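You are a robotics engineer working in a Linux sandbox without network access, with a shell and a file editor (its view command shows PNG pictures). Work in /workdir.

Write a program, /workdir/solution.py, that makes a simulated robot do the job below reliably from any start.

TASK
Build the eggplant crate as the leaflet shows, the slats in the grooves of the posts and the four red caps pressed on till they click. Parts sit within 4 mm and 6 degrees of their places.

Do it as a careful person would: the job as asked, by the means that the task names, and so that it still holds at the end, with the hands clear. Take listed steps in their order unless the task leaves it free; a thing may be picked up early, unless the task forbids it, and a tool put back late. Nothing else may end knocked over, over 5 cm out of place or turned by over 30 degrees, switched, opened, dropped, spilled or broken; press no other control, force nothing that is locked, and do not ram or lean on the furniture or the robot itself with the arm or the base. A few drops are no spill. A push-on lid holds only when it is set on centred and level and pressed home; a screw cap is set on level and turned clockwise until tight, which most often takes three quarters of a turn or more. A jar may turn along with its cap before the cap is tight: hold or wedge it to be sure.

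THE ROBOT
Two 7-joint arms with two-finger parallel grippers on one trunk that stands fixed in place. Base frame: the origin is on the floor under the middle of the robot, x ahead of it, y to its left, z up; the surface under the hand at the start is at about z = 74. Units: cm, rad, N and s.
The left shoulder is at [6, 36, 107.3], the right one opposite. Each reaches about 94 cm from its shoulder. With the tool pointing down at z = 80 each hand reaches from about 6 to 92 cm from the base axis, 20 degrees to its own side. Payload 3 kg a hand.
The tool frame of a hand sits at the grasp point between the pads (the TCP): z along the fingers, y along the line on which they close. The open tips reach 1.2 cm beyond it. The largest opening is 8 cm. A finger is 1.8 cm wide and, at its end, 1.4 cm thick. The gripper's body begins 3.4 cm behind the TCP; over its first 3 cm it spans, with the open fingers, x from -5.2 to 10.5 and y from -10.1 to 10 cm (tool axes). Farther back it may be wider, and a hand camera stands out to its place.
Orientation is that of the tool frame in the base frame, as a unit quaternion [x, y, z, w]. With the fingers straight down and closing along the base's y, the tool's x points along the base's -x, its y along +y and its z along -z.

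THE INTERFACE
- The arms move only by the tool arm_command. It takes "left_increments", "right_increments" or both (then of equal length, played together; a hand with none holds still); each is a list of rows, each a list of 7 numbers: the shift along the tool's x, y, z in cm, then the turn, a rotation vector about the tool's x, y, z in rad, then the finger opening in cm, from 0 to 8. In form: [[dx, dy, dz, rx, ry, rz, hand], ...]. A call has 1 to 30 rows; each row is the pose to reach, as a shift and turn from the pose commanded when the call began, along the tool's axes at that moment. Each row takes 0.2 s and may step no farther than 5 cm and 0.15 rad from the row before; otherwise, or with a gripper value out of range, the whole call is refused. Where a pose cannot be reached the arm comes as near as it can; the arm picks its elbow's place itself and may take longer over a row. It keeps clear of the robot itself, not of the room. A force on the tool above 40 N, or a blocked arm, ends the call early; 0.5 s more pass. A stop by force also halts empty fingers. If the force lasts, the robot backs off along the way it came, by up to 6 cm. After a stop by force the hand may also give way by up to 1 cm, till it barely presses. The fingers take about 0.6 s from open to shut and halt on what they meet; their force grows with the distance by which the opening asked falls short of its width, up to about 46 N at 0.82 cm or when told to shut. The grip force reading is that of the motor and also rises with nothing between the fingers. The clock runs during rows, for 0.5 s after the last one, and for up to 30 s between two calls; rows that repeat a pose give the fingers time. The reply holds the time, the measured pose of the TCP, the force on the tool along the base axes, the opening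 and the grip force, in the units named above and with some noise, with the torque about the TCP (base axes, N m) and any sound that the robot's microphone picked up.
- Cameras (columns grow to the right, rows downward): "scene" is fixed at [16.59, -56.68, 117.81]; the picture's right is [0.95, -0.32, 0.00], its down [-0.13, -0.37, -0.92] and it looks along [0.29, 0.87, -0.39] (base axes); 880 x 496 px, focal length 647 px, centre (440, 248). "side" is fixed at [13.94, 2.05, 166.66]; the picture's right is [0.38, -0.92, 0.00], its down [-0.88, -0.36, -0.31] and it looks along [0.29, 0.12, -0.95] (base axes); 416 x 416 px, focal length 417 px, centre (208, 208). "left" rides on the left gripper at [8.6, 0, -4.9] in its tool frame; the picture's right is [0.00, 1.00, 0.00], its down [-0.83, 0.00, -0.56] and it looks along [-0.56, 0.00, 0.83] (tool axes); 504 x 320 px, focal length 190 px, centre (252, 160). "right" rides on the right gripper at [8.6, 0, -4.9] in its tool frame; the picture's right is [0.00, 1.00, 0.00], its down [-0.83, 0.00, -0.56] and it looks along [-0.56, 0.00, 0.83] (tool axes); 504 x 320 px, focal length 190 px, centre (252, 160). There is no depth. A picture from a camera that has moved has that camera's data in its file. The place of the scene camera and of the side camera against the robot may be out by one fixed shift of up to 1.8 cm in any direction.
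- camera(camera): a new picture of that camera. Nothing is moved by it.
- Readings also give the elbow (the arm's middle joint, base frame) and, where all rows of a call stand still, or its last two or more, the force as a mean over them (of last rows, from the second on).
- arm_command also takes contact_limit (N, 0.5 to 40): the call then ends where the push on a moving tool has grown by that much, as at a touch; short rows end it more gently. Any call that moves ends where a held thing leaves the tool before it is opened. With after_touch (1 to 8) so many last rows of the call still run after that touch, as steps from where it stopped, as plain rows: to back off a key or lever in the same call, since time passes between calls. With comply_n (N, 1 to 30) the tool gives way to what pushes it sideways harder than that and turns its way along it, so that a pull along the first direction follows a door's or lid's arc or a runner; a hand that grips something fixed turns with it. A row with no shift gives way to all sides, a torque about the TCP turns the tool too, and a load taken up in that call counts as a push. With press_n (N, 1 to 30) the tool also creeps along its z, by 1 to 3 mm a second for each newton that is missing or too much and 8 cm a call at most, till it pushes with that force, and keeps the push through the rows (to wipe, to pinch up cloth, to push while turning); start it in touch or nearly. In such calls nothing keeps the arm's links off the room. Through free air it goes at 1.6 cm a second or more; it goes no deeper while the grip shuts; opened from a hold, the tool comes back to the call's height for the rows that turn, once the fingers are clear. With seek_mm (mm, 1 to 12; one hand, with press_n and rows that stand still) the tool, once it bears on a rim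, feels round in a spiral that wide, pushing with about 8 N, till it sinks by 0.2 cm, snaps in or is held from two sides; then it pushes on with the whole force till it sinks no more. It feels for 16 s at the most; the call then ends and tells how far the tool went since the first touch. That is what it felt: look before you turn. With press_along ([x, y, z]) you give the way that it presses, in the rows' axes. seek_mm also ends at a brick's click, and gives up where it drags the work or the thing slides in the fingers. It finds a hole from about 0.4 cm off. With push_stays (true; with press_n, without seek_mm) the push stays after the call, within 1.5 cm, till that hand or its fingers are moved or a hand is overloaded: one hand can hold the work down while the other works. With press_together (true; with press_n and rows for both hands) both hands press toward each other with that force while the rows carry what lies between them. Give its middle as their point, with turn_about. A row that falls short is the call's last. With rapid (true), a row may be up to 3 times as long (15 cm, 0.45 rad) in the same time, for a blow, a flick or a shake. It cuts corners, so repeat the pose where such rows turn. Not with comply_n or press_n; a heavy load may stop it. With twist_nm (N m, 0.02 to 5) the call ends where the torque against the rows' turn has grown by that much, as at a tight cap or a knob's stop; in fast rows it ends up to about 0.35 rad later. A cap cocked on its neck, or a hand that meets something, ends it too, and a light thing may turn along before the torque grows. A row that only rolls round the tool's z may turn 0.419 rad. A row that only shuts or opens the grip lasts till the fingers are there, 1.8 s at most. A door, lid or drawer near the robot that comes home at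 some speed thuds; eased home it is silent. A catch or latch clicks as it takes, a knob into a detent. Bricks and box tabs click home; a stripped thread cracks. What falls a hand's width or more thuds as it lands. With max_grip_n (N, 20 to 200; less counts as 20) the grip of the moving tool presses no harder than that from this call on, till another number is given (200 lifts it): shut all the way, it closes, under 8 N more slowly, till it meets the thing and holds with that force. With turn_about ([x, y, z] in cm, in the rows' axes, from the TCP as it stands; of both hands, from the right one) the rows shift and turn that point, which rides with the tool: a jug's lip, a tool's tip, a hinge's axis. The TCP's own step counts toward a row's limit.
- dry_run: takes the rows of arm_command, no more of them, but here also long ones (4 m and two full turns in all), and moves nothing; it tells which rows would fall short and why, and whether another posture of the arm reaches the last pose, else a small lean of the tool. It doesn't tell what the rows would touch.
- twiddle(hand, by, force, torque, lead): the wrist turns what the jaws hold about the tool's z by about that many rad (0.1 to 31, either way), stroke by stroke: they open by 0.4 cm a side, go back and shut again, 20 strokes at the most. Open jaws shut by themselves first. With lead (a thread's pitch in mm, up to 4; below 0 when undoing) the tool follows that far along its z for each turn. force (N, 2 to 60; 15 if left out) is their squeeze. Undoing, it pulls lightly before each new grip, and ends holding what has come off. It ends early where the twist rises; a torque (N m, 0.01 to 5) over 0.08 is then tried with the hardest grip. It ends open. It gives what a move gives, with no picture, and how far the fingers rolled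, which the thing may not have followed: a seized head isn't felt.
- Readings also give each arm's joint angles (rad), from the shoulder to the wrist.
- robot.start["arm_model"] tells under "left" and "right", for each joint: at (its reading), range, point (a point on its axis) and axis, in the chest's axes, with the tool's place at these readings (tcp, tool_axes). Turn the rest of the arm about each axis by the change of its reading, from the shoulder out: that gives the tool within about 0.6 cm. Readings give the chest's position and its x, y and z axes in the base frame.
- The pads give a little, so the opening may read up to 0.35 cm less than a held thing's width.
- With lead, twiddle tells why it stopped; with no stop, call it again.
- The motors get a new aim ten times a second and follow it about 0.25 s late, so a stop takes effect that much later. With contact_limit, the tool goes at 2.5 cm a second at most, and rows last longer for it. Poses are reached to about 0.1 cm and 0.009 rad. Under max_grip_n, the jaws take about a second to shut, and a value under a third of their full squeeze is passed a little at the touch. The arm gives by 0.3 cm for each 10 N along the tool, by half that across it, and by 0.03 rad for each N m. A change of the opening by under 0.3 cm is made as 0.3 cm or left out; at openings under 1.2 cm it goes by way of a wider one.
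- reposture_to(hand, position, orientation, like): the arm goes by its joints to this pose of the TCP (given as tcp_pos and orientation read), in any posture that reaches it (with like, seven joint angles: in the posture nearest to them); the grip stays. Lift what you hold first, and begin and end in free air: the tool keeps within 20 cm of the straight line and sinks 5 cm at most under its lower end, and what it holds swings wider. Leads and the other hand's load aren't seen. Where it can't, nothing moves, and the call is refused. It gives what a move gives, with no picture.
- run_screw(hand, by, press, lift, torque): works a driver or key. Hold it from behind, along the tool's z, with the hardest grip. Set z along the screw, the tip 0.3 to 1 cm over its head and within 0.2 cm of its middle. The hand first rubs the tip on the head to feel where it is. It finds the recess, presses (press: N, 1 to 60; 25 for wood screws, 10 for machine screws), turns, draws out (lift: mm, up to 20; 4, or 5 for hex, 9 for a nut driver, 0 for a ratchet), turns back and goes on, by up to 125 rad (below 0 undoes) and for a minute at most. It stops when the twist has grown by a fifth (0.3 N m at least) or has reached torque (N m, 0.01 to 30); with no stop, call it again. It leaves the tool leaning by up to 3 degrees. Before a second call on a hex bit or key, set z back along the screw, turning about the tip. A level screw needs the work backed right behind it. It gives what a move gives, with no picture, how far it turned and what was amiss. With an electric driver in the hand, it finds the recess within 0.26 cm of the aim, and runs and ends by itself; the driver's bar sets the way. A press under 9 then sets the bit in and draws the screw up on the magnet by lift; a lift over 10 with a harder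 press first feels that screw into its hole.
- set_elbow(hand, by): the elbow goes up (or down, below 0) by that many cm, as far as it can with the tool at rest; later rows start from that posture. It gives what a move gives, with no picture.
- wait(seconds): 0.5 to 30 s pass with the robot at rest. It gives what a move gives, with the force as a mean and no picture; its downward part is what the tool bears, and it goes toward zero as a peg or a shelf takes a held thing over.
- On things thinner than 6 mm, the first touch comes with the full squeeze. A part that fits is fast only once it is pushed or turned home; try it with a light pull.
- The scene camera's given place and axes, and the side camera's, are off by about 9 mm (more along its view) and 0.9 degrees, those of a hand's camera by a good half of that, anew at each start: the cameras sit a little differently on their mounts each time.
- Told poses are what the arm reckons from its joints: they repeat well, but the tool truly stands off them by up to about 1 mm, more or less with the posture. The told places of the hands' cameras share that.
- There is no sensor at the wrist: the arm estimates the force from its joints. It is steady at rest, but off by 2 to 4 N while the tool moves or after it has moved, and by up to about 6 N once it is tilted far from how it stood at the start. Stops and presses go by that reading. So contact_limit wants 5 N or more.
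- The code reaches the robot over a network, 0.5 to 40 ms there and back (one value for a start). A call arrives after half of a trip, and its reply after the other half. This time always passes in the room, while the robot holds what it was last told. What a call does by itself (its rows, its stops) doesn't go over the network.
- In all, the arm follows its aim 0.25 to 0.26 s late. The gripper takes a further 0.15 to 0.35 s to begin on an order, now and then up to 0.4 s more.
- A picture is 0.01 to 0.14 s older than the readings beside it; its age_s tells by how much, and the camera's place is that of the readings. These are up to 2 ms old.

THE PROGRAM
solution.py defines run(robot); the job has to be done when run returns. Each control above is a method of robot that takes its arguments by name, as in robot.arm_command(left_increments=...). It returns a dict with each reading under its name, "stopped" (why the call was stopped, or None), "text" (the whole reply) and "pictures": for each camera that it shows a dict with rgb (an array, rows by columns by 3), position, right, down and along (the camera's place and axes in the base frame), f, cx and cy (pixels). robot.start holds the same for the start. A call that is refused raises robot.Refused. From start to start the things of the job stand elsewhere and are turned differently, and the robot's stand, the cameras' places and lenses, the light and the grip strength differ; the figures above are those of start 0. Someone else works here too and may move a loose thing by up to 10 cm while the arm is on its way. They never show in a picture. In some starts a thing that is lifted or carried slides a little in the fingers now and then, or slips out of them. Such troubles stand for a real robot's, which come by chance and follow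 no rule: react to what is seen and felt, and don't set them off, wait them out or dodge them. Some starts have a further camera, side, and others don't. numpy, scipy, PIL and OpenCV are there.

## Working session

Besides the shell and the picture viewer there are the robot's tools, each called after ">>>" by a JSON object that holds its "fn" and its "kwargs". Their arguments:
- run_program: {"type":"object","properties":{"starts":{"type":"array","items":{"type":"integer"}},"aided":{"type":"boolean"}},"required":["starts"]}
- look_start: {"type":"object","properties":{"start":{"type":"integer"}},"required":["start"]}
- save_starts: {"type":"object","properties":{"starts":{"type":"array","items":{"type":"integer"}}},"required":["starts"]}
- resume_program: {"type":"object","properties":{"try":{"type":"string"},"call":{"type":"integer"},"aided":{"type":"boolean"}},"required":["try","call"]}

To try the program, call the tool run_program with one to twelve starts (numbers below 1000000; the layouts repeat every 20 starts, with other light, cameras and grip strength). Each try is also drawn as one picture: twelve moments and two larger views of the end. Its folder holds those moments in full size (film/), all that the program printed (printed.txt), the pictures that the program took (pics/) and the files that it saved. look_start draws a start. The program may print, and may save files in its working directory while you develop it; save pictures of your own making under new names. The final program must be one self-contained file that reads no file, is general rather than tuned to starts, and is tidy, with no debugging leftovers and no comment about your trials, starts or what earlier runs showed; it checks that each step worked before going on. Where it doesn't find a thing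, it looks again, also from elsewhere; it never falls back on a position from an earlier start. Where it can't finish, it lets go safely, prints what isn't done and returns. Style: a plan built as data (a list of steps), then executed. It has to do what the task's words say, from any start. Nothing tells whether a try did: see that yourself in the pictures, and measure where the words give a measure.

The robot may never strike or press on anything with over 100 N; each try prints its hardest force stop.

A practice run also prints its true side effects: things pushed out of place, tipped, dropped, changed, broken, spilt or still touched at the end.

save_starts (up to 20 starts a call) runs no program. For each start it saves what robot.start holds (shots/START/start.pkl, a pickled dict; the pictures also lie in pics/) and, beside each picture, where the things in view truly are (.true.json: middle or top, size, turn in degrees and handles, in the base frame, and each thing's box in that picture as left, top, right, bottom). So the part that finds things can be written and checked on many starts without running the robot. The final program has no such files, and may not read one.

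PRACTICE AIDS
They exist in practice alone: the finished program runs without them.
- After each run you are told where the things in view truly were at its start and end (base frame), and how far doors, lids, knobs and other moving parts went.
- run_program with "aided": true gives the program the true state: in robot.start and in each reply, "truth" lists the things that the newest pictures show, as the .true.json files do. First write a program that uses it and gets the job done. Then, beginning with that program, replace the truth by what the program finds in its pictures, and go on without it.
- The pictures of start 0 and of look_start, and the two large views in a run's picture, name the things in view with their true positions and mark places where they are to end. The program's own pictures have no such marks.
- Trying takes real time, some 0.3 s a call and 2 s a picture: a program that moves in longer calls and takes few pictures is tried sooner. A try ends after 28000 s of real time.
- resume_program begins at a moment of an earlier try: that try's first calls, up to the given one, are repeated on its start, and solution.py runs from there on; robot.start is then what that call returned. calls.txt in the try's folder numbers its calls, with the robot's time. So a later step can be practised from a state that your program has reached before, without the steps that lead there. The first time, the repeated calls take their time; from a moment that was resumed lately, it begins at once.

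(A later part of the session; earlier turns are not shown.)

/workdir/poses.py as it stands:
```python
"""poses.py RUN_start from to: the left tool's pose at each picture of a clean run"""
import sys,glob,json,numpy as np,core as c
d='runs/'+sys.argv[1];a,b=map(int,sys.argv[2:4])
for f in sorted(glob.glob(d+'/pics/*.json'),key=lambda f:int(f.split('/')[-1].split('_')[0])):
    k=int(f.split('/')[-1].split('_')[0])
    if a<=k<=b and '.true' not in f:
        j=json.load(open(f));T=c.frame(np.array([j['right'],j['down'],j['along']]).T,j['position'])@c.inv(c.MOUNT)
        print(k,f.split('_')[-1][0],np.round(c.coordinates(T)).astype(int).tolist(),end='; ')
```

>>> {"fn": "run_program", "kwargs": {"starts": [170,171,172,173,174,175,176,177,178,179,180,181], "aided": false}}

```text
start 170: the program ran to its end; ended at 930 s after 460 calls; force stops 0; side effects: none; picture: runs/047_start170/film.png
truly, at the start (base frame, cm): crate floor middle [49.2, 14.4, 75.6], turned -86.0 degrees; corner post middle [36.8, 23.3, 80.1], turned -90.0 degrees; corner post middle [36.8, 17.9, 80.1], turned 0.0 degrees; corner post middle [36.8, 12.5, 80.1], turned -90.0 degrees; corner post middle [36.8, 7.1, 80.1], turned 180.0 degrees; long slat middle [46.6, 46.6, 77.0], turned 9.0 degrees; short slat middle [52.2, -3.5, 77.0], turned 32.0 degrees; long slat middle [47.1, 43.2, 77.0], turned 9.0 degrees; short slat middle [54.0, -6.4, 77.0], turned 32.0 degrees; long slat middle [47.7, 39.9, 77.0], turned 9.0 degrees; short slat middle [55.8, -9.3, 77.0], turned 32.0 degrees; long slat middle [48.2, 36.5, 77.0], turned 9.0 degrees; short slat middle [57.6, -12.2, 77.0], turned 32.0 degrees; divider middle [59.3, -15.1, 78.9], turned 32.0 degrees; corner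 cap middle [26.8, 13.8, 75.0], turned 45.0 degrees; corner cap middle [33.6, 43.1, 74.8], turned 85.0 degrees
truly, at the end (base frame, cm): crate floor middle [49.3, 14.3, 75.6], turned -86.0 degrees; corner post middle [42.5, 23.4, 80.0], turned -86.0 degrees; corner post middle [43.7, 4.4, 80.0], turned 3.0 degrees; corner post middle [54.9, 24.1, 80.0], turned -176.0 degrees; corner post middle [56.1, 5.2, 80.0], turned 94.0 degrees; long slat middle [43.2, 13.8, 82.4], turned -86.0 degrees; short slat middle [50.0, 4.8, 78.0], turned -176.0 degrees; long slat middle [55.5, 14.6, 82.4], turned -87.0 degrees; short slat middle [48.8, 23.8, 78.0], turned 4.0 degrees; long slat middle [43.1, 13.8, 78.0], turned -87.0 degrees; short slat middle [50.0, 4.7, 82.4], turned 4.0 degrees; long slat middle [55.6, 14.6, 78.0], turned -87.0 degrees; short slat middle [48.8, 23.7, 82.4], turned 4.0 degrees; divider middle [49.4, 14.3, 79.9], turned 4.0 degrees; corner cap middle [54.9, 24.1, 85.6], turned 94.0 degrees; corner cap middle [42.5, 23.4, 85.6], turned 94.0 degrees
Mishap: the cap is not where it was

start 171: the program ran to its end; ended at 904 s after 422 calls; force stops 0; side effects: none; picture: runs/047_start171/film.png
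truly, at the start (base frame, cm): crate floor middle [68.2, 20.1, 75.6], turned -98.0 degrees; corner post middle [54.2, 27.0, 80.1], turned -88.0 degrees; corner post middle [54.4, 21.6, 80.1], turned 2.0 degrees; corner post middle [54.6, 16.2, 80.1], turned -88.0 degrees; corner post middle [54.7, 10.8, 80.1], turned -178.0 degrees; long slat middle [64.9, 48.3, 77.0], turned 20.0 degrees; short slat middle [66.6, 0.9, 77.0], turned 20.0 degrees; long slat middle [66.0, 45.1, 77.0], turned 20.0 degrees; short slat middle [67.7, -2.3, 77.0], turned 20.0 degrees; long slat middle [67.2, 41.9, 77.0], turned 20.0 degrees; short slat middle [68.9, -5.4, 77.0], turned 20.0 degrees; long slat middle [68.3, 38.7, 77.0], turned 20.0 degrees; short slat middle [70.1, -8.6, 77.0], turned 20.0 degrees; divider middle [71.3, -11.8, 78.9], turned 20.0 degrees; corner cap middle [49.8, -5.4, 74.8], turned 35.0 degrees; corner cap middle [50.1, 33.8, 74.8], turned 18.0 degrees
truly, at the end (base frame, cm): crate floor middle [68.5, 20.1, 75.6], turned -97.0 degrees; corner post middle [73.5, 9.9, 80.0], turned 83.0 degrees; corner post middle [61.2, 11.4, 80.0], turned -7.0 degrees; corner post middle [63.6, 30.3, 80.0], turned -97.0 degrees; corner post middle [75.9, 28.8, 80.0], turned 173.0 degrees; long slat middle [74.8, 19.4, 78.0], turned -97.0 degrees; short slat middle [69.8, 29.5, 78.0], turned -7.0 degrees; long slat middle [62.4, 20.9, 78.0], turned -97.0 degrees; short slat middle [67.4, 10.6, 78.0], turned -7.0 degrees; long slat middle [62.4, 20.9, 82.4], turned -97.0 degrees; short slat middle [67.5, 10.7, 82.4], turned 173.0 degrees; long slat middle [74.7, 19.4, 82.4], turned 83.0 degrees; short slat middle [69.8, 29.5, 82.4], turned 173.0 degrees; divider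 middle [68.6, 20.1, 79.9], turned 173.0 degrees; corner cap middle [63.6, 30.3, 85.6], turned -6.0 degrees; corner cap middle [73.5, 9.9, 85.6], turned -7.0 degrees

start 172: the program ran to its end; ended at 850 s after 404 calls; force stops 0; side effects: none; picture: runs/047_start172/film.png
truly, at the start (base frame, cm): crate floor middle [51.0, 17.0, 75.6], turned -89.0 degrees; corner post middle [36.5, 24.3, 80.1], turned -85.0 degrees; corner post middle [36.9, 18.9, 80.1], turned 5.0 degrees; corner post middle [37.4, 13.5, 80.1], turned -85.0 degrees; corner post middle [37.8, 8.1, 80.1], turned -175.0 degrees; long slat middle [46.3, 45.4, 77.0], turned -21.0 degrees; short slat middle [46.2, -4.9, 77.0], turned 27.0 degrees; long slat middle [45.0, 42.3, 77.0], turned -21.0 degrees; short slat middle [47.7, -8.0, 77.0], turned 27.0 degrees; long slat middle [43.8, 39.1, 77.0], turned -21.0 degrees; short slat middle [49.3, -11.0, 77.0], turned 27.0 degrees; long slat middle [42.5, 35.9, 77.0], turned -21.0 degrees; short slat middle [50.9, -14.0, 77.0], turned 27.0 degrees; divider middle [52.4, -17.0, 78.9], turned 27.0 degrees; corner cap middle [28.9, 34.8, 74.8], turned 59.0 degrees; corner cap middle [31.4, 18.4, 75.2], turned -85.0 degrees
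truly, at the end (base frame, cm): crate floor middle [51.1, 16.9, 75.6], turned -89.0 degrees; corner post middle [44.7, 26.3, 80.0], turned -90.0 degrees; corner post middle [57.5, 7.5, 80.0], turned 91.0 degrees; corner post middle [45.1, 7.3, 80.0], turned 1.0 degrees; corner post middle [57.1, 26.6, 80.0], turned -178.0 degrees; long slat middle [45.0, 16.7, 82.4], turned -89.0 degrees; short slat middle [51.3, 7.4, 78.0], turned 1.0 degrees; long slat middle [57.4, 17.1, 78.0], turned -89.0 degrees; short slat middle [50.9, 26.4, 78.0], turned 1.0 degrees; long slat middle [44.9, 16.7, 78.0], turned -89.0 degrees; short slat middle [51.3, 7.4, 82.4], turned 1.0 degrees; long slat middle [57.4, 17.0, 82.4], turned -89.0 degrees; short slat middle [50.9, 26.4, 82.4], turned 1.0 degrees; divider middle [51.1, 16.9, 79.9], turned 1.0 degrees; corner cap middle [57.1, 26.6, 85.6], turned -178.0 degrees; corner cap middle [45.1, 7.3, 85.6], turned -89.0 degrees

start 173: the program ran to its end; ended at 2262 s after 1082 calls; force stops 1, the hardest at 43 N; side effects: none; picture: runs/047_start173/film.png
truly, at the start (base frame, cm): crate floor middle [65.4, 25.3, 75.6], turned -91.0 degrees; corner post middle [52.5, 35.2, 80.1], turned -94.0 degrees; corner post middle [52.1, 29.8, 80.1], turned -4.0 degrees; corner post middle [51.7, 24.4, 80.1], turned -94.0 degrees; corner post middle [51.3, 19.0, 80.1], turned 176.0 degrees; long slat middle [59.5, 51.8, 77.0], turned 0.0 degrees; short slat middle [55.0, 6.8, 77.0], turned 3.0 degrees; long slat middle [59.5, 48.4, 77.0], turned 0.0 degrees; short slat middle [55.1, 3.4, 77.0], turned 3.0 degrees; long slat middle [59.5, 45.0, 77.0], turned 0.0 degrees; short slat middle [55.3, 0.0, 77.0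], turned 3.0 degrees; long slat middle [59.5, 41.6, 77.0], turned 0.0 degrees; short slat middle [55.5, -3.4, 77.0], turned 3.0 degrees; divider middle [55.7, -6.8, 78.9], turned 3.0 degrees; corner cap middle [56.3, 57.9, 74.8], turned -57.0 degrees; corner cap middle [50.3, 12.2, 74.8], turned 102.0 degrees
truly, at the end (base frame, cm): crate floor middle [64.7, 26.3, 75.6], turned -91.0 degrees; corner post middle [70.7, 16.7, 80.0], turned 89.0 degrees; corner post middle [58.2, 16.9, 80.0], turned -1.0 degrees; corner post middle [52.3, 39.3, 75.2], turned -92.0 degrees; corner post middle [71.1, 35.7, 80.0], turned 179.0 degrees; long slat middle [58.7, 26.4, 78.0], turned -93.0 degrees; short slat middle [65.0, 35.7, 78.0], turned 0.0 degrees; long slat middle [71.0, 26.2, 78.0], turned -91.0 degrees; short slat middle [64.6, 16.8, 78.0], turned -1.0 degrees; long slat middle [71.0, 26.2, 82.4], turned -91.0 degrees; short slat middle [65.0, 35.7, 82.4], turned 0.0 degrees; long slat middle [58.9, 26.4, 82.4], turned 86.0 degrees; short slat middle [64.6, 16.8, 82.4], turned -1.0 degrees; divider middle [64.9, 26.3, 79.9], turned -1.0 degrees; corner cap middle [56.3, 57.9, 74.8], turned -57.0 degrees; corner cap middle [63.5, 39.1, 75.5], turned -7.0 degrees
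Mishap: the cap did not click
Mishap: the cap did not click
Mishap: the cap did not click
Mishap: the cap did not click
Mishap: the cap did not click
Mishap: the fingers met something beside the long slat
Mishap: the cap did not click
Mishap: the cap does not stay put in the fingers
Mishap: the cap did not click
Mishap: the cap did not click
Not done: cap, cap, cap, cap

start 174: the program ran to its end; ended at 1076 s after 516 calls; force stops 1, the hardest at 40 N; side effects: none; picture: runs/047_start174/film.png
truly, at the start (base frame, cm): crate floor middle [63.6, 16.5, 75.6], turned -87.0 degrees; corner post middle [50.8, 23.4, 80.1], turned -91.0 degrees; corner post middle [50.8, 18.0, 80.1], turned -1.0 degrees; corner post middle [50.7, 12.6, 80.1], turned -91.0 degrees; corner post middle [50.6, 7.2, 80.1], turned 179.0 degrees; long slat middle [58.3, 41.3, 77.0], turned 1.0 degrees; short slat middle [60.8, -4.3, 77.0], turned 19.0 degrees; long slat middle [58.3, 37.9, 77.0], turned 1.0 degrees; short slat middle [61.9, -7.5, 77.0], turned 19.0 degrees; long slat middle [58.4, 34.5, 77.0], turned 1.0 degrees; short slat middle [63.0, -10.7, 77.0], turned 19.0 degrees; long slat middle [58.5, 31.1, 77.0], turned 1.0 degrees; short slat middle [64.1, -13.9, 77.0], turned 19.0 degrees; divider middle [65.2, -17.1, 78.9], turned 19.0 degrees; corner cap middle [43.9, 32.6, 74.8], turned 151.0 degrees; corner cap middle [41.7, 24.3, 75.1], turned -118.0 degrees
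truly, at the end (base frame, cm): crate floor middle [63.8, 16.5, 75.6], turned -87.0 degrees; corner post middle [57.2, 25.6, 80.0], turned -86.0 degrees; corner post middle [58.2, 6.6, 80.0], turned 2.0 degrees; corner post middle [70.6, 7.3, 80.0], turned 93.0 degrees; corner post middle [69.5, 26.3, 80.0], turned -177.0 degrees; long slat middle [70.1, 16.8, 78.0], turned -87.0 degrees; short slat middle [63.4, 26.0, 78.0], turned 3.0 degrees; long slat middle [57.7, 16.2, 78.0], turned -87.0 degrees; short slat middle [64.5, 7.0, 78.0], turned 3.0 degrees; long slat middle [57.7, 16.2, 82.4], turned -87.0 degrees; short slat middle [64.5, 6.9, 82.4], turned -177.0 degrees; long slat middle [70.1, 16.9, 82.4], turned -87.0 degrees; short slat middle [63.3, 26.0, 82.4], turned -177.0 degrees; divider middle [63.9, 16.4, 79.9], turned -177.0 degrees; corner cap middle [58.2, 6.6, 85.6], turned -179.0 degrees; corner cap middle [70.6, 7.3, 85.6], turned -176.0 degrees
Mishap: the short slat slipped out of the fingers

start 175: the program ran to its end; ended at 898 s after 417 calls; force stops 0; side effects: none; picture: runs/047_start175/film.png
truly, at the start (base frame, cm): crate floor middle [62.0, 24.8, 75.6], turned -86.0 degrees; corner post middle [46.5, 33.8, 80.1], turned -90.0 degrees; corner post middle [46.5, 28.4, 80.1], turned 0.0 degrees; corner post middle [46.5, 23.0, 80.1], turned -90.0 degrees; corner post middle [46.5, 17.6, 80.1], turned -180.0 degrees; long slat middle [56.0, 51.5, 77.0], turned 1.0 degrees; short slat middle [55.9, 4.7, 77.0], turned -3.0 degrees; long slat middle [56.1, 48.1, 77.0], turned 1.0 degrees; short slat middle [55.7, 1.3, 77.0], turned -3.0 degrees; long slat middle [56.1, 44.7, 77.0], turned 1.0 degrees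; short slat middle [55.5, -2.1, 77.0], turned -3.0 degrees; long slat middle [56.2, 41.3, 77.0], turned 1.0 degrees; short slat middle [55.3, -5.5, 77.0], turned -3.0 degrees; divider middle [55.1, -8.9, 78.9], turned -3.0 degrees; corner cap middle [41.3, 47.7, 74.8], turned -45.0 degrees; corner cap middle [54.7, 58.2, 74.8], turned 5.0 degrees
truly, at the end (base frame, cm): crate floor middle [62.3, 24.7, 75.6], turned -86.0 degrees; corner post middle [55.5, 33.7, 80.0], turned -85.0 degrees; corner post middle [56.9, 14.7, 80.0], turned 4.0 degrees; corner post middle [67.9, 34.6, 80.0], turned -175.0 degrees; corner post middle [69.3, 15.7, 80.0], turned 94.0 degrees; long slat middle [68.6, 25.1, 78.0], turned -86.0 degrees; short slat middle [63.1, 15.2, 78.0], turned 4.0 degrees; long slat middle [56.2, 24.3, 78.0], turned -86.0 degrees; short slat middle [61.7, 34.1, 78.0], turned 4.0 degrees; long slat middle [56.2, 24.2, 82.4], turned -86.0 degrees; short slat middle [63.1, 15.1, 82.4], turned 4.0 degrees; long slat middle [68.6, 25.1, 82.4], turned -86.0 degrees; short slat middle [61.8, 34.1, 82.4], turned 4.0 degrees; divider middle [62.4, 24.6, 79.9], turned 4.0 degrees; corner cap middle [67.9, 34.6, 85.6], turned -86.0 degrees; corner cap middle [55.5, 33.7, 85.6], turned 5.0 degrees

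start 176: the program ran to its end; ended at 1782 s after 915 calls; force stops 0; side effects: none; picture: runs/047_start176/film.png
truly, at the start (base frame, cm): crate floor middle [63.3, 18.9, 75.6], turned -89.0 degrees; corner post middle [51.5, 28.8, 80.1], turned -90.0 degrees; corner post middle [51.5, 23.4, 80.1], turned 0.0 degrees; corner post middle [51.5, 18.0, 80.1], turned -90.0 degrees; corner post middle [51.5, 12.6, 80.1], turned -180.0 degrees; long slat middle [64.5, 50.6, 77.0], turned 16.0 degrees; short slat middle [57.6, 1.2, 77.0], turned 34.0 degrees; long slat middle [65.5, 47.4, 77.0], turned 16.0 degrees; short slat middle [59.5, -1.6, 77.0], turned 34.0 degrees; long slat middle [66.4, 44.1, 77.0], turned 16.0 degrees; short slat middle [61.3, -4.4, 77.0], turned 34.0 degrees; long slat middle [67.4, 40.8, 77.0], turned 16.0 degrees; short slat middle [63.2, -7.3, 77.0], turned 34.0 degrees; divider middle [65.1, -10.1, 78.9], turned 34.0 degrees; corner cap middle [50.2, 46.6, 74.8], turned 43.0 degrees; corner cap middle [45.1, 6.9, 74.8], turned 51.0 degrees
truly, at the end (base frame, cm): crate floor middle [63.4, 19.0, 75.6], turned -89.0 degrees; corner post middle [57.1, 28.4, 80.0], turned -89.0 degrees; corner post middle [57.4, 9.4, 80.0], turned 1.0 degrees; corner post middle [69.5, 28.6, 80.0], turned -180.0 degrees; corner post middle [69.8, 9.6, 80.0], turned 91.0 degrees; long slat middle [57.3, 19.0, 82.4], turned -89.0 degrees; short slat middle [63.6, 9.5, 78.0], turned 1.0 degrees; long slat middle [69.7, 19.1, 82.4], turned -89.0 degrees; short slat middle [63.4, 28.5, 78.0], turned 1.0 degrees; long slat middle [57.3, 18.9, 78.0], turned -89.0 degrees; short slat middle [63.7, 9.5, 82.4], turned 1.0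 degrees; long slat middle [69.7, 19.0, 78.0], turned -89.0 degrees; short slat middle [63.4, 28.5, 82.4], turned 1.0 degrees; divider middle [67.3, -14.3, 74.7], turned 168.0 degrees; corner cap middle [45.1, 6.9, 74.8], turned 51.0 degrees; corner cap middle [42.4, 19.6, 75.1], turned 16.0 degrees
Mishap: the short slat slipped out of the fingers
Mishap: the divider slipped out of the fingers
Mishap: no divider can be brought to its place
Mishap: no divider can be brought to its place
Mishap: no divider can be brought to its place
Mishap: no divider can be brought to its place
Mishap: no divider can be brought to its place
Mishap: no divider can be brought to its place
Mishap: no divider can be brought to its place
Mishap: no divider can be brought to its place
Mishap: no divider can be brought to its place
Not done: divider, cap, cap, cap, cap

start 177: the program ran to its end; ended at 1057 s after 522 calls; force stops 0; side effects: none; picture: runs/047_start177/film.png
truly, at the start (base frame, cm): crate floor middle [58.9, 15.5, 75.6], turned -92.0 degrees; corner post middle [46.5, 23.8, 80.1], turned -90.0 degrees; corner post middle [46.5, 18.4, 80.1], turned 0.0 degrees; corner post middle [46.5, 13.0, 80.1], turned -90.0 degrees; corner post middle [46.5, 7.6, 80.1], turned -180.0 degrees; long slat middle [55.8, 44.3, 77.0], turned 3.0 degrees; short slat middle [58.7, -0.8, 77.0], turned -10.0 degrees; long slat middle [55.9, 40.9, 77.0], turned 3.0 degrees; short slat middle [58.1, -4.2, 77.0], turned -10.0 degrees; long slat middle [56.1, 37.5, 77.0], turned 3.0 degrees; short slat middle [57.5, -7.5, 77.0], turned -10.0 degrees; long slat middle [56.2, 34.1, 77.0], turned 3.0 degrees; short slat middle [56.9, -10.8, 77.0], turned -10.0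 degrees; divider middle [56.3, -14.2, 78.9], turned -10.0 degrees; corner cap middle [38.7, 31.5, 74.8], turned 159.0 degrees; corner cap middle [39.5, 43.1, 74.8], turned 138.0 degrees
truly, at the end (base frame, cm): crate floor middle [59.1, 15.5, 75.6], turned -92.0 degrees; corner post middle [53.3, 25.2, 80.0], turned -91.0 degrees; corner post middle [52.7, 6.2, 80.0], turned -2.0 degrees; corner post middle [65.7, 24.9, 80.0], turned 178.0 degrees; corner post middle [65.1, 5.9, 80.0], turned 88.0 degrees; long slat middle [53.0, 15.8, 82.4], turned -92.0 degrees; short slat middle [59.0, 6.0, 78.0], turned -2.0 degrees; long slat middle [65.4, 15.4, 82.4], turned -92.0 degrees; short slat middle [59.5, 25.0, 78.0], turned -2.0 degrees; long slat middle [53.0, 15.7, 78.0], turned -92.0 degrees; short slat middle [59.0, 6.1, 82.4], turned -1.0 degrees; long slat middle [65.4, 15.4, 78.0], turned -92.0 degrees; short slat middle [59.5, 25.1, 82.4], turned -2.0 degrees; divider middle [59.2, 15.6, 79.9], turned -2.0 degrees; corner cap middle [65.7, 24.9, 85.6], turned 179.0 degrees; corner cap middle [53.3, 25.2, 85.6], turned 179.0 degrees
Mishap: the long slat slipped out of the fingers

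start 178: the program ran to its end; ended at 911 s after 435 calls; force stops 0; side effects: none; picture: runs/047_start178/film.png
truly, at the start (base frame, cm): crate floor middle [66.0, 19.1, 75.6], turned -94.0 degrees; corner post middle [52.6, 29.1, 80.1], turned -96.0 degrees; corner post middle [52.1, 23.7, 80.1], turned -6.0 degrees; corner post middle [51.5, 18.3, 80.1], turned -96.0 degrees; corner post middle [51.0, 13.0, 80.1], turned 174.0 degrees; long slat middle [60.2, 50.7, 77.0], turned -6.0 degrees; short slat middle [50.5, 1.7, 77.0], turned 27.0 degrees; long slat middle [59.9, 47.3, 77.0], turned -6.0 degrees; short slat middle [52.1, -1.3, 77.0], turned 27.0 degrees; long slat middle [59.5, 44.0, 77.0], turned -6.0 degrees; short slat middle [53.6, -4.4, 77.0], turned 27.0 degrees; long slat middle [59.2, 40.6, 77.0], turned -6.0 degrees; short slat middle [55.1, -7.4, 77.0], turned 27.0 degrees; divider middle [56.6, -10.4, 78.9], turned 27.0 degrees; corner cap middle [46.2, 31.2, 75.2], turned -60.0 degrees; corner cap middle [44.7, 22.6, 75.2], turned -28.0 degrees
truly, at the end (base frame, cm): crate floor middle [66.1, 18.9, 75.6], turned -93.0 degrees; corner post middle [71.8, 9.1, 80.0], turned 87.0 degrees; corner post middle [59.4, 9.8, 80.0], turned -3.0 degrees; corner post middle [60.4, 28.7, 80.0], turned -93.0 degrees; corner post middle [72.8, 28.1, 80.0], turned 178.0 degrees; long slat middle [72.3, 18.5, 82.4], turned -93.0 degrees; short slat middle [66.6, 28.4, 78.0], turned -3.0 degrees; long slat middle [59.9, 19.2, 82.4], turned -93.0 degrees; short slat middle [65.5, 9.4, 78.0], turned -3.0 degrees; long slat middle [59.9, 19.2, 78.0], turned -93.0 degrees; short slat middle [66.6, 28.4, 82.4], turned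 -3.0 degrees; long slat middle [72.3, 18.7, 78.0], turned -93.0 degrees; short slat middle [65.5, 9.4, 82.4], turned -3.0 degrees; divider middle [66.1, 18.9, 79.9], turned -3.0 degrees; corner cap middle [59.4, 9.8, 85.6], turned -93.0 degrees; corner cap middle [72.8, 28.1, 85.6], turned -3.0 degrees

start 179: the program ran to its end; ended at 883 s after 423 calls; force stops 0; side effects: none; picture: runs/047_start179/film.png
truly, at the start (base frame, cm): crate floor middle [59.5, 15.0, 75.6], turned -88.0 degrees; corner post middle [46.5, 23.8, 80.1], turned -90.0 degrees; corner post middle [46.5, 18.4, 80.1], turned 0.0 degrees; corner post middle [46.5, 13.0, 80.1], turned -90.0 degrees; corner post middle [46.5, 7.6, 80.1], turned -180.0 degrees; long slat middle [53.2, 41.9, 77.0], turned -5.0 degrees; short slat middle [54.0, -4.7, 77.0], turned 0.0 degrees; long slat middle [52.9, 38.5, 77.0], turned -5.0 degrees; short slat middle [53.9, -8.1, 77.0], turned 0.0 degrees; long slat middle [52.6, 35.1, 77.0], turned -5.0 degrees; short slat middle [53.9, -11.5, 77.0], turned 0.0 degrees; long slat middle [52.3, 31.7, 77.0], turned -5.0 degrees; short slat middle [53.9, -14.9, 77.0], turned 0.0 degrees; divider middle [53.9, -18.3, 78.9], turned 0.0 degrees; corner cap middle [39.3, 28.8, 74.8], turned 166.0 degrees; corner cap middle [42.1, -4.6, 74.8], turned 127.0 degrees
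truly, at the end (base frame, cm): crate floor middle [59.7, 14.8, 75.6], turned -88.0 degrees; corner post middle [66.2, 5.4, 80.0], turned 92.0 degrees; corner post middle [53.8, 5.1, 80.0], turned 2.0 degrees; corner post middle [53.2, 24.0, 80.0], turned -88.0 degrees; corner post middle [65.6, 24.4, 80.0], turned -177.0 degrees; long slat middle [53.5, 14.5, 78.0], turned -88.0 degrees; short slat middle [59.4, 24.2, 78.0], turned 2.0 degrees; long slat middle [66.0, 14.9, 78.0], turned -88.0 degrees; short slat middle [60.1, 5.2, 78.0], turned 2.0 degrees; long slat middle [66.0, 14.9, 82.4], turned -88.0 degrees; short slat middle [59.4, 24.2, 82.4], turned 2.0 degrees; long slat middle [53.5, 14.6, 82.4], turned -88.0 degrees; short slat middle [60.1, 5.3, 82.4], turned 1.0 degrees; divider middle [59.8, 14.8, 79.9], turned 2.0 degrees; corner cap middle [65.6, 24.4, 85.6], turned -177.0 degrees; corner cap middle [53.2, 24.0, 85.6], turned 92.0 degrees

start 180: the program ran to its end; ended at 865 s after 423 calls; force stops 0; side effects: none; picture: runs/047_start180/film.png
truly, at the start (base frame, cm): crate floor middle [54.3, 16.8, 75.6], turned -86.0 degrees; corner post middle [36.4, 22.7, 80.1], turned -92.0 degrees; corner post middle [36.2, 17.3, 80.1], turned -2.0 degrees; corner post middle [36.1, 11.9, 80.1], turned -92.0 degrees; corner post middle [35.9, 6.5, 80.1], turned 178.0 degrees; long slat middle [45.6, 43.6, 77.0], turned -13.0 degrees; short slat middle [39.7, -1.2, 77.0], turned -5.0 degrees; long slat middle [44.8, 40.3, 77.0], turned -13.0 degrees; short slat middle [39.4, -4.6, 77.0], turned -5.0 degrees; long slat middle [44.0, 36.9, 77.0], turned -13.0 degrees; short slat middle [39.1, -7.9, 77.0], turned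 -5.0 degrees; long slat middle [43.2, 33.6, 77.0], turned -13.0 degrees; short slat middle [38.8, -11.3, 77.0], turned -5.0 degrees; divider middle [38.5, -14.7, 78.9], turned -5.0 degrees; corner cap middle [29.8, 19.1, 75.2], turned -141.0 degrees; corner cap middle [29.7, 34.9, 74.8], turned -82.0 degrees
truly, at the end (base frame, cm): crate floor middle [54.5, 16.7, 75.6], turned -86.0 degrees; corner post middle [61.3, 7.6, 80.0], turned 94.0 degrees; corner post middle [48.9, 6.8, 80.0], turned 2.0 degrees; corner post middle [47.7, 25.8, 80.0], turned -86.0 degrees; corner post middle [60.1, 26.5, 80.0], turned -176.0 degrees; long slat middle [60.7, 17.0, 82.4], turned -86.0 degrees; short slat middle [54.0, 26.1, 78.0], turned 3.0 degrees; long slat middle [48.3, 16.3, 82.4], turned -86.0 degrees; short slat middle [55.1, 7.1, 78.0], turned 4.0 degrees; long slat middle [60.7, 17.1, 78.0], turned -86.0 degrees; short slat middle [54.0, 26.1, 82.4], turned 3.0 degrees; long slat middle [48.4, 16.2, 78.0], turned -86.0 degrees; short slat middle [55.2, 7.2, 82.4], turned 4.0 degrees; divider middle [54.5, 16.7, 79.9], turned 4.0 degrees; corner cap middle [60.1, 26.5, 85.6], turned -176.0 degrees; corner cap middle [48.9, 6.8, 85.6], turned -88.0 degrees

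start 181: the program ran to its end; ended at 1549 s after 789 calls; force stops 0; side effects: none; picture: runs/047_start181/film.png
truly, at the start (base frame, cm): crate floor middle [51.1, 14.4, 75.6], turned -89.0 degrees; corner post middle [38.2, 23.8, 80.1], turned -96.0 degrees; corner post middle [37.6, 18.4, 80.1], turned -6.0 degrees; corner post middle [37.1, 13.0, 80.1], turned -96.0 degrees; corner post middle [36.5, 7.7, 80.1], turned 174.0 degrees; long slat middle [47.9, 45.3, 77.0], turned 11.0 degrees; short slat middle [46.8, -1.6, 77.0], turned -4.0 degrees; long slat middle [48.5, 41.9, 77.0], turned 11.0 degrees; short slat middle [46.5, -5.0, 77.0], turned -4.0 degrees; long slat middle [49.2, 38.6, 77.0], turned 11.0 degrees; short slat middle [46.3, -8.3, 77.0], turned -4.0 degrees; long slat middle [49.8, 35.3, 77.0], turned 11.0 degrees; short slat middle [46.0, -11.7, 77.0], turned -4.0 degrees; divider middle [45.8, -15.1, 78.9], turned -4.0 degrees; corner cap middle [33.7, 32.8, 74.8], turned 101.0 degrees; corner cap middle [29.5, 19.9, 75.2], turned -40.0 degrees
truly, at the end (base frame, cm): crate floor middle [51.2, 14.5, 75.6], turned -88.0 degrees; corner post middle [44.8, 23.8, 80.0], turned -88.0 degrees; corner post middle [57.7, 5.1, 80.0], turned 91.0 degrees; corner post middle [45.3, 4.8, 80.0], turned 1.0 degrees; corner post middle [57.2, 24.2, 80.0], turned -178.0 degrees; long slat middle [45.1, 14.3, 82.4], turned -88.0 degrees; short slat middle [51.6, 4.9, 78.0], turned 1.0 degrees; long slat middle [57.5, 14.7, 82.4], turned -88.0 degrees; short slat middle [51.1, 24.0, 78.0], turned 1.0 degrees; long slat middle [45.1, 14.2, 78.0], turned -88.0 degrees; short slat middle [51.1, 24.0, 82.4], turned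 1.0 degrees; long slat middle [57.5, 14.7, 78.0], turned -88.0 degrees; short slat middle [51.6, 5.0, 82.4], turned -179.0 degrees; divider middle [51.2, 14.5, 79.9], turned 1.0 degrees; corner cap middle [44.8, 23.8, 85.6], turned 92.0 degrees; corner cap middle [57.7, 5.1, 85.6], turned 1.0 degrees
Mishap: the short slat slipped out of the fingers
```

View /workdir/runs/047_start173/film.png

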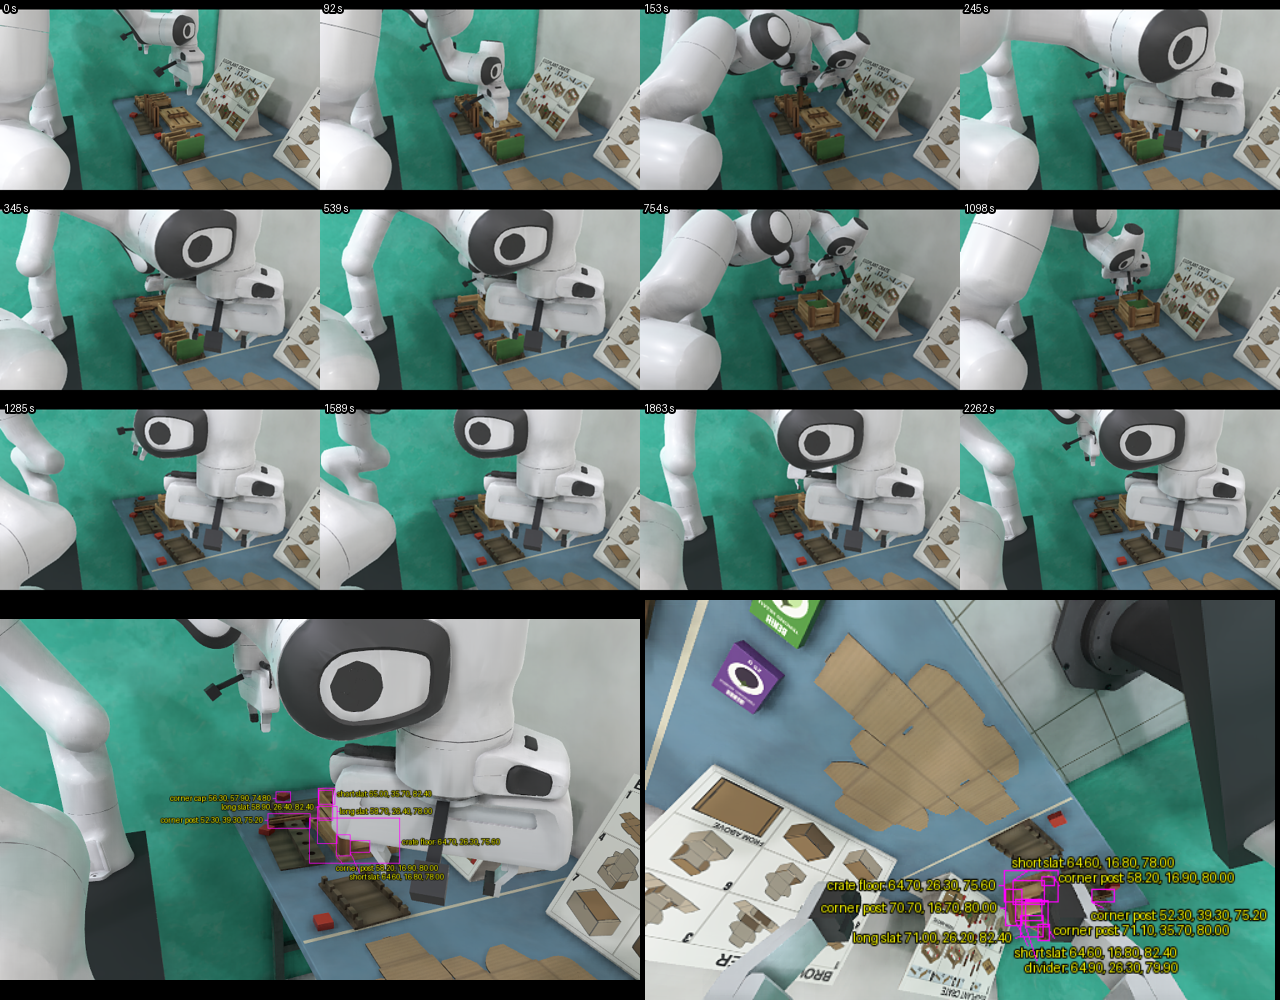

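```bash
cd /workdir && cat > callsum.py <<'EOF'
import itertools,sys
L=[l.split() for l in open('/workdir/runs/%s/calls.txt'%sys.argv[1])];out=[]
for k,g in itertools.groupby(L[int(sys.argv[2]):int(sys.argv[3])],key=lambda l:l[3]):
    g=list(g);out.append('%s%s%s'%(g[0][0],{'arm_command':'A','camera':'c','dry_run':'d','reposture_to':'R'}.get(k,k),'x%d'%len(g) if len(g)>1 else ''))
print(' '.join(o for o in out if 'd' not in o))
EOF
python callsum.py 047_start173 320 430; python poses.py 047_start173 340 460 | fold -w 200; echo; cat > t102.py <<'EOF'
"""how each cap was pressed in the logged runs"""
import pickle,glob,numpy as np,sys
from scipy.spatial.transform import Rotation
for d in sorted(glob.glob('runs/0[2-4]*')):
    try: st,tape=pickle.load(open(d+'/tape.pkl','rb'))
    except Exception: continue
    out=[]
    for i,(n,k,r) in enumerate(tape):
        if n=='arm_command' and k.get('press_n')==30:
            s=''
            for j in range(3):
                if i+j>=len(tape): break
                n2,k2,r2=tape[i+j];h='snap' in r2['text'] or 'click' in r2['text']
                if j and ('left_increments' not in k2 or k2['left_increments'][0][6]>0): break
                s+='%.0f%s>'%(r2['left_ft_force'][2],'!' if h else '')
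                if h: break
            lean=np.degrees(np.arccos(-Rotation.from_quat(r['left_orientation']).as_matrix()[2,2]))
            if s.count('>')>1 or '!' not in s: out.append('%s(%.0f)'%(s[:-1],lean))
            else: out.append('.')
    if any(o!='.' for o in out): print(d[5:],' '.join(out))
EOF
python t102.py | cut -c1-170 | tail -30
```

```text
322A 323cx2 325Ax4 329cx2 331A 333A 334c 335Ax3 339A 341A 342cx2 344Ax7 352Ax2 354Rx4 359A 360cx2 362Ax6 369A 370c 372A 373c 375A 376c 378A 379c 381A 382c 384Ax2 386c 388A 389c 391A 392c 393Ax3 397A 399A 400cx2 402Ax7 410A 412A 413cx2 415A 417A 419A 420cx2 422Ax6 429A 430c
342 l [66, 17, 91, -1, 0, 20]; 343 r [60, 4, 98, 70, 33, -12]; 349 l [66, 17, 90, -1, 0, 20]; 350 r [60, 4, 98, 70, 33, -12]; 355 l [51, -7, 87, 3, 0, 6]; 363 l [65, 26, 95, -1, 0, 5]; 364 r [62, 10, 
101, 80, 34, -6]; 369 l [65, 26, 89, -1, 0, 5]; 370 r [62, 10, 101, 80, 34, -6]; 375 l [66, 6, 81, -68, 9, 4]; 383 l [59, 36, 89, -92, 10, 0]; 384 r [65, 18, 99, 110, 33, 12]; 402 l [45, -5, 78, -90, 
9, 0]; 403 r [37, -19, 87, 60, 30, -17]; 413 l [42, -5, 93, 0, 0, 10]; 416 l [45, -5, 94, 65, -18, 8]; 419 l [43, -1, 93, -60, 4, 2]; 422 l [47, -2, 93, -120, 9, -5]; 425 l [43, -5, 94, -180, 0, -25];
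 429 l [44, 18, 110, 0, 0, 20]; 432 l [60, 18, 110, 0, 0, 15]; 435 l [45, -5, 81, 0, 0, 5]; 444 l [59, 36, 89, -2, 0, 5]; 445 r [56, 20, 98, 80, 34, -6]; 458 l [45, -5, 78, 0, 0, 4]; 459 r [42, -21, 8
7, 80, 34, -6]; 
020_start18 30>30>4!(10) . . .
031_start128 -0(0)
```

```bash
cd /workdir && md5sum solution.py && wc -l parts/*.py solution.py && ls runs | tail -15 && ls runs/047_start173 | head
```

```text
d06930406b818e8af0eb1d6a502006e4  solution.py
   158 parts/a_geometry.py
   145 parts/b_kit.py
   356 parts/c_vision.py
   123 parts/d_search.py
   426 parts/e_arm.py
   269 parts/f_plan.py
   888 parts/g_job.py
  2365 solution.py
  4730 total
044_start165
045_start161
046_start161
047_start170
047_start171
047_start172
047_start173
047_start174
047_start175
047_start176
047_start177
047_start178
047_start179
047_start180
047_start181
calls.txt
film
film.png
pics
printed.txt
solution.py
```

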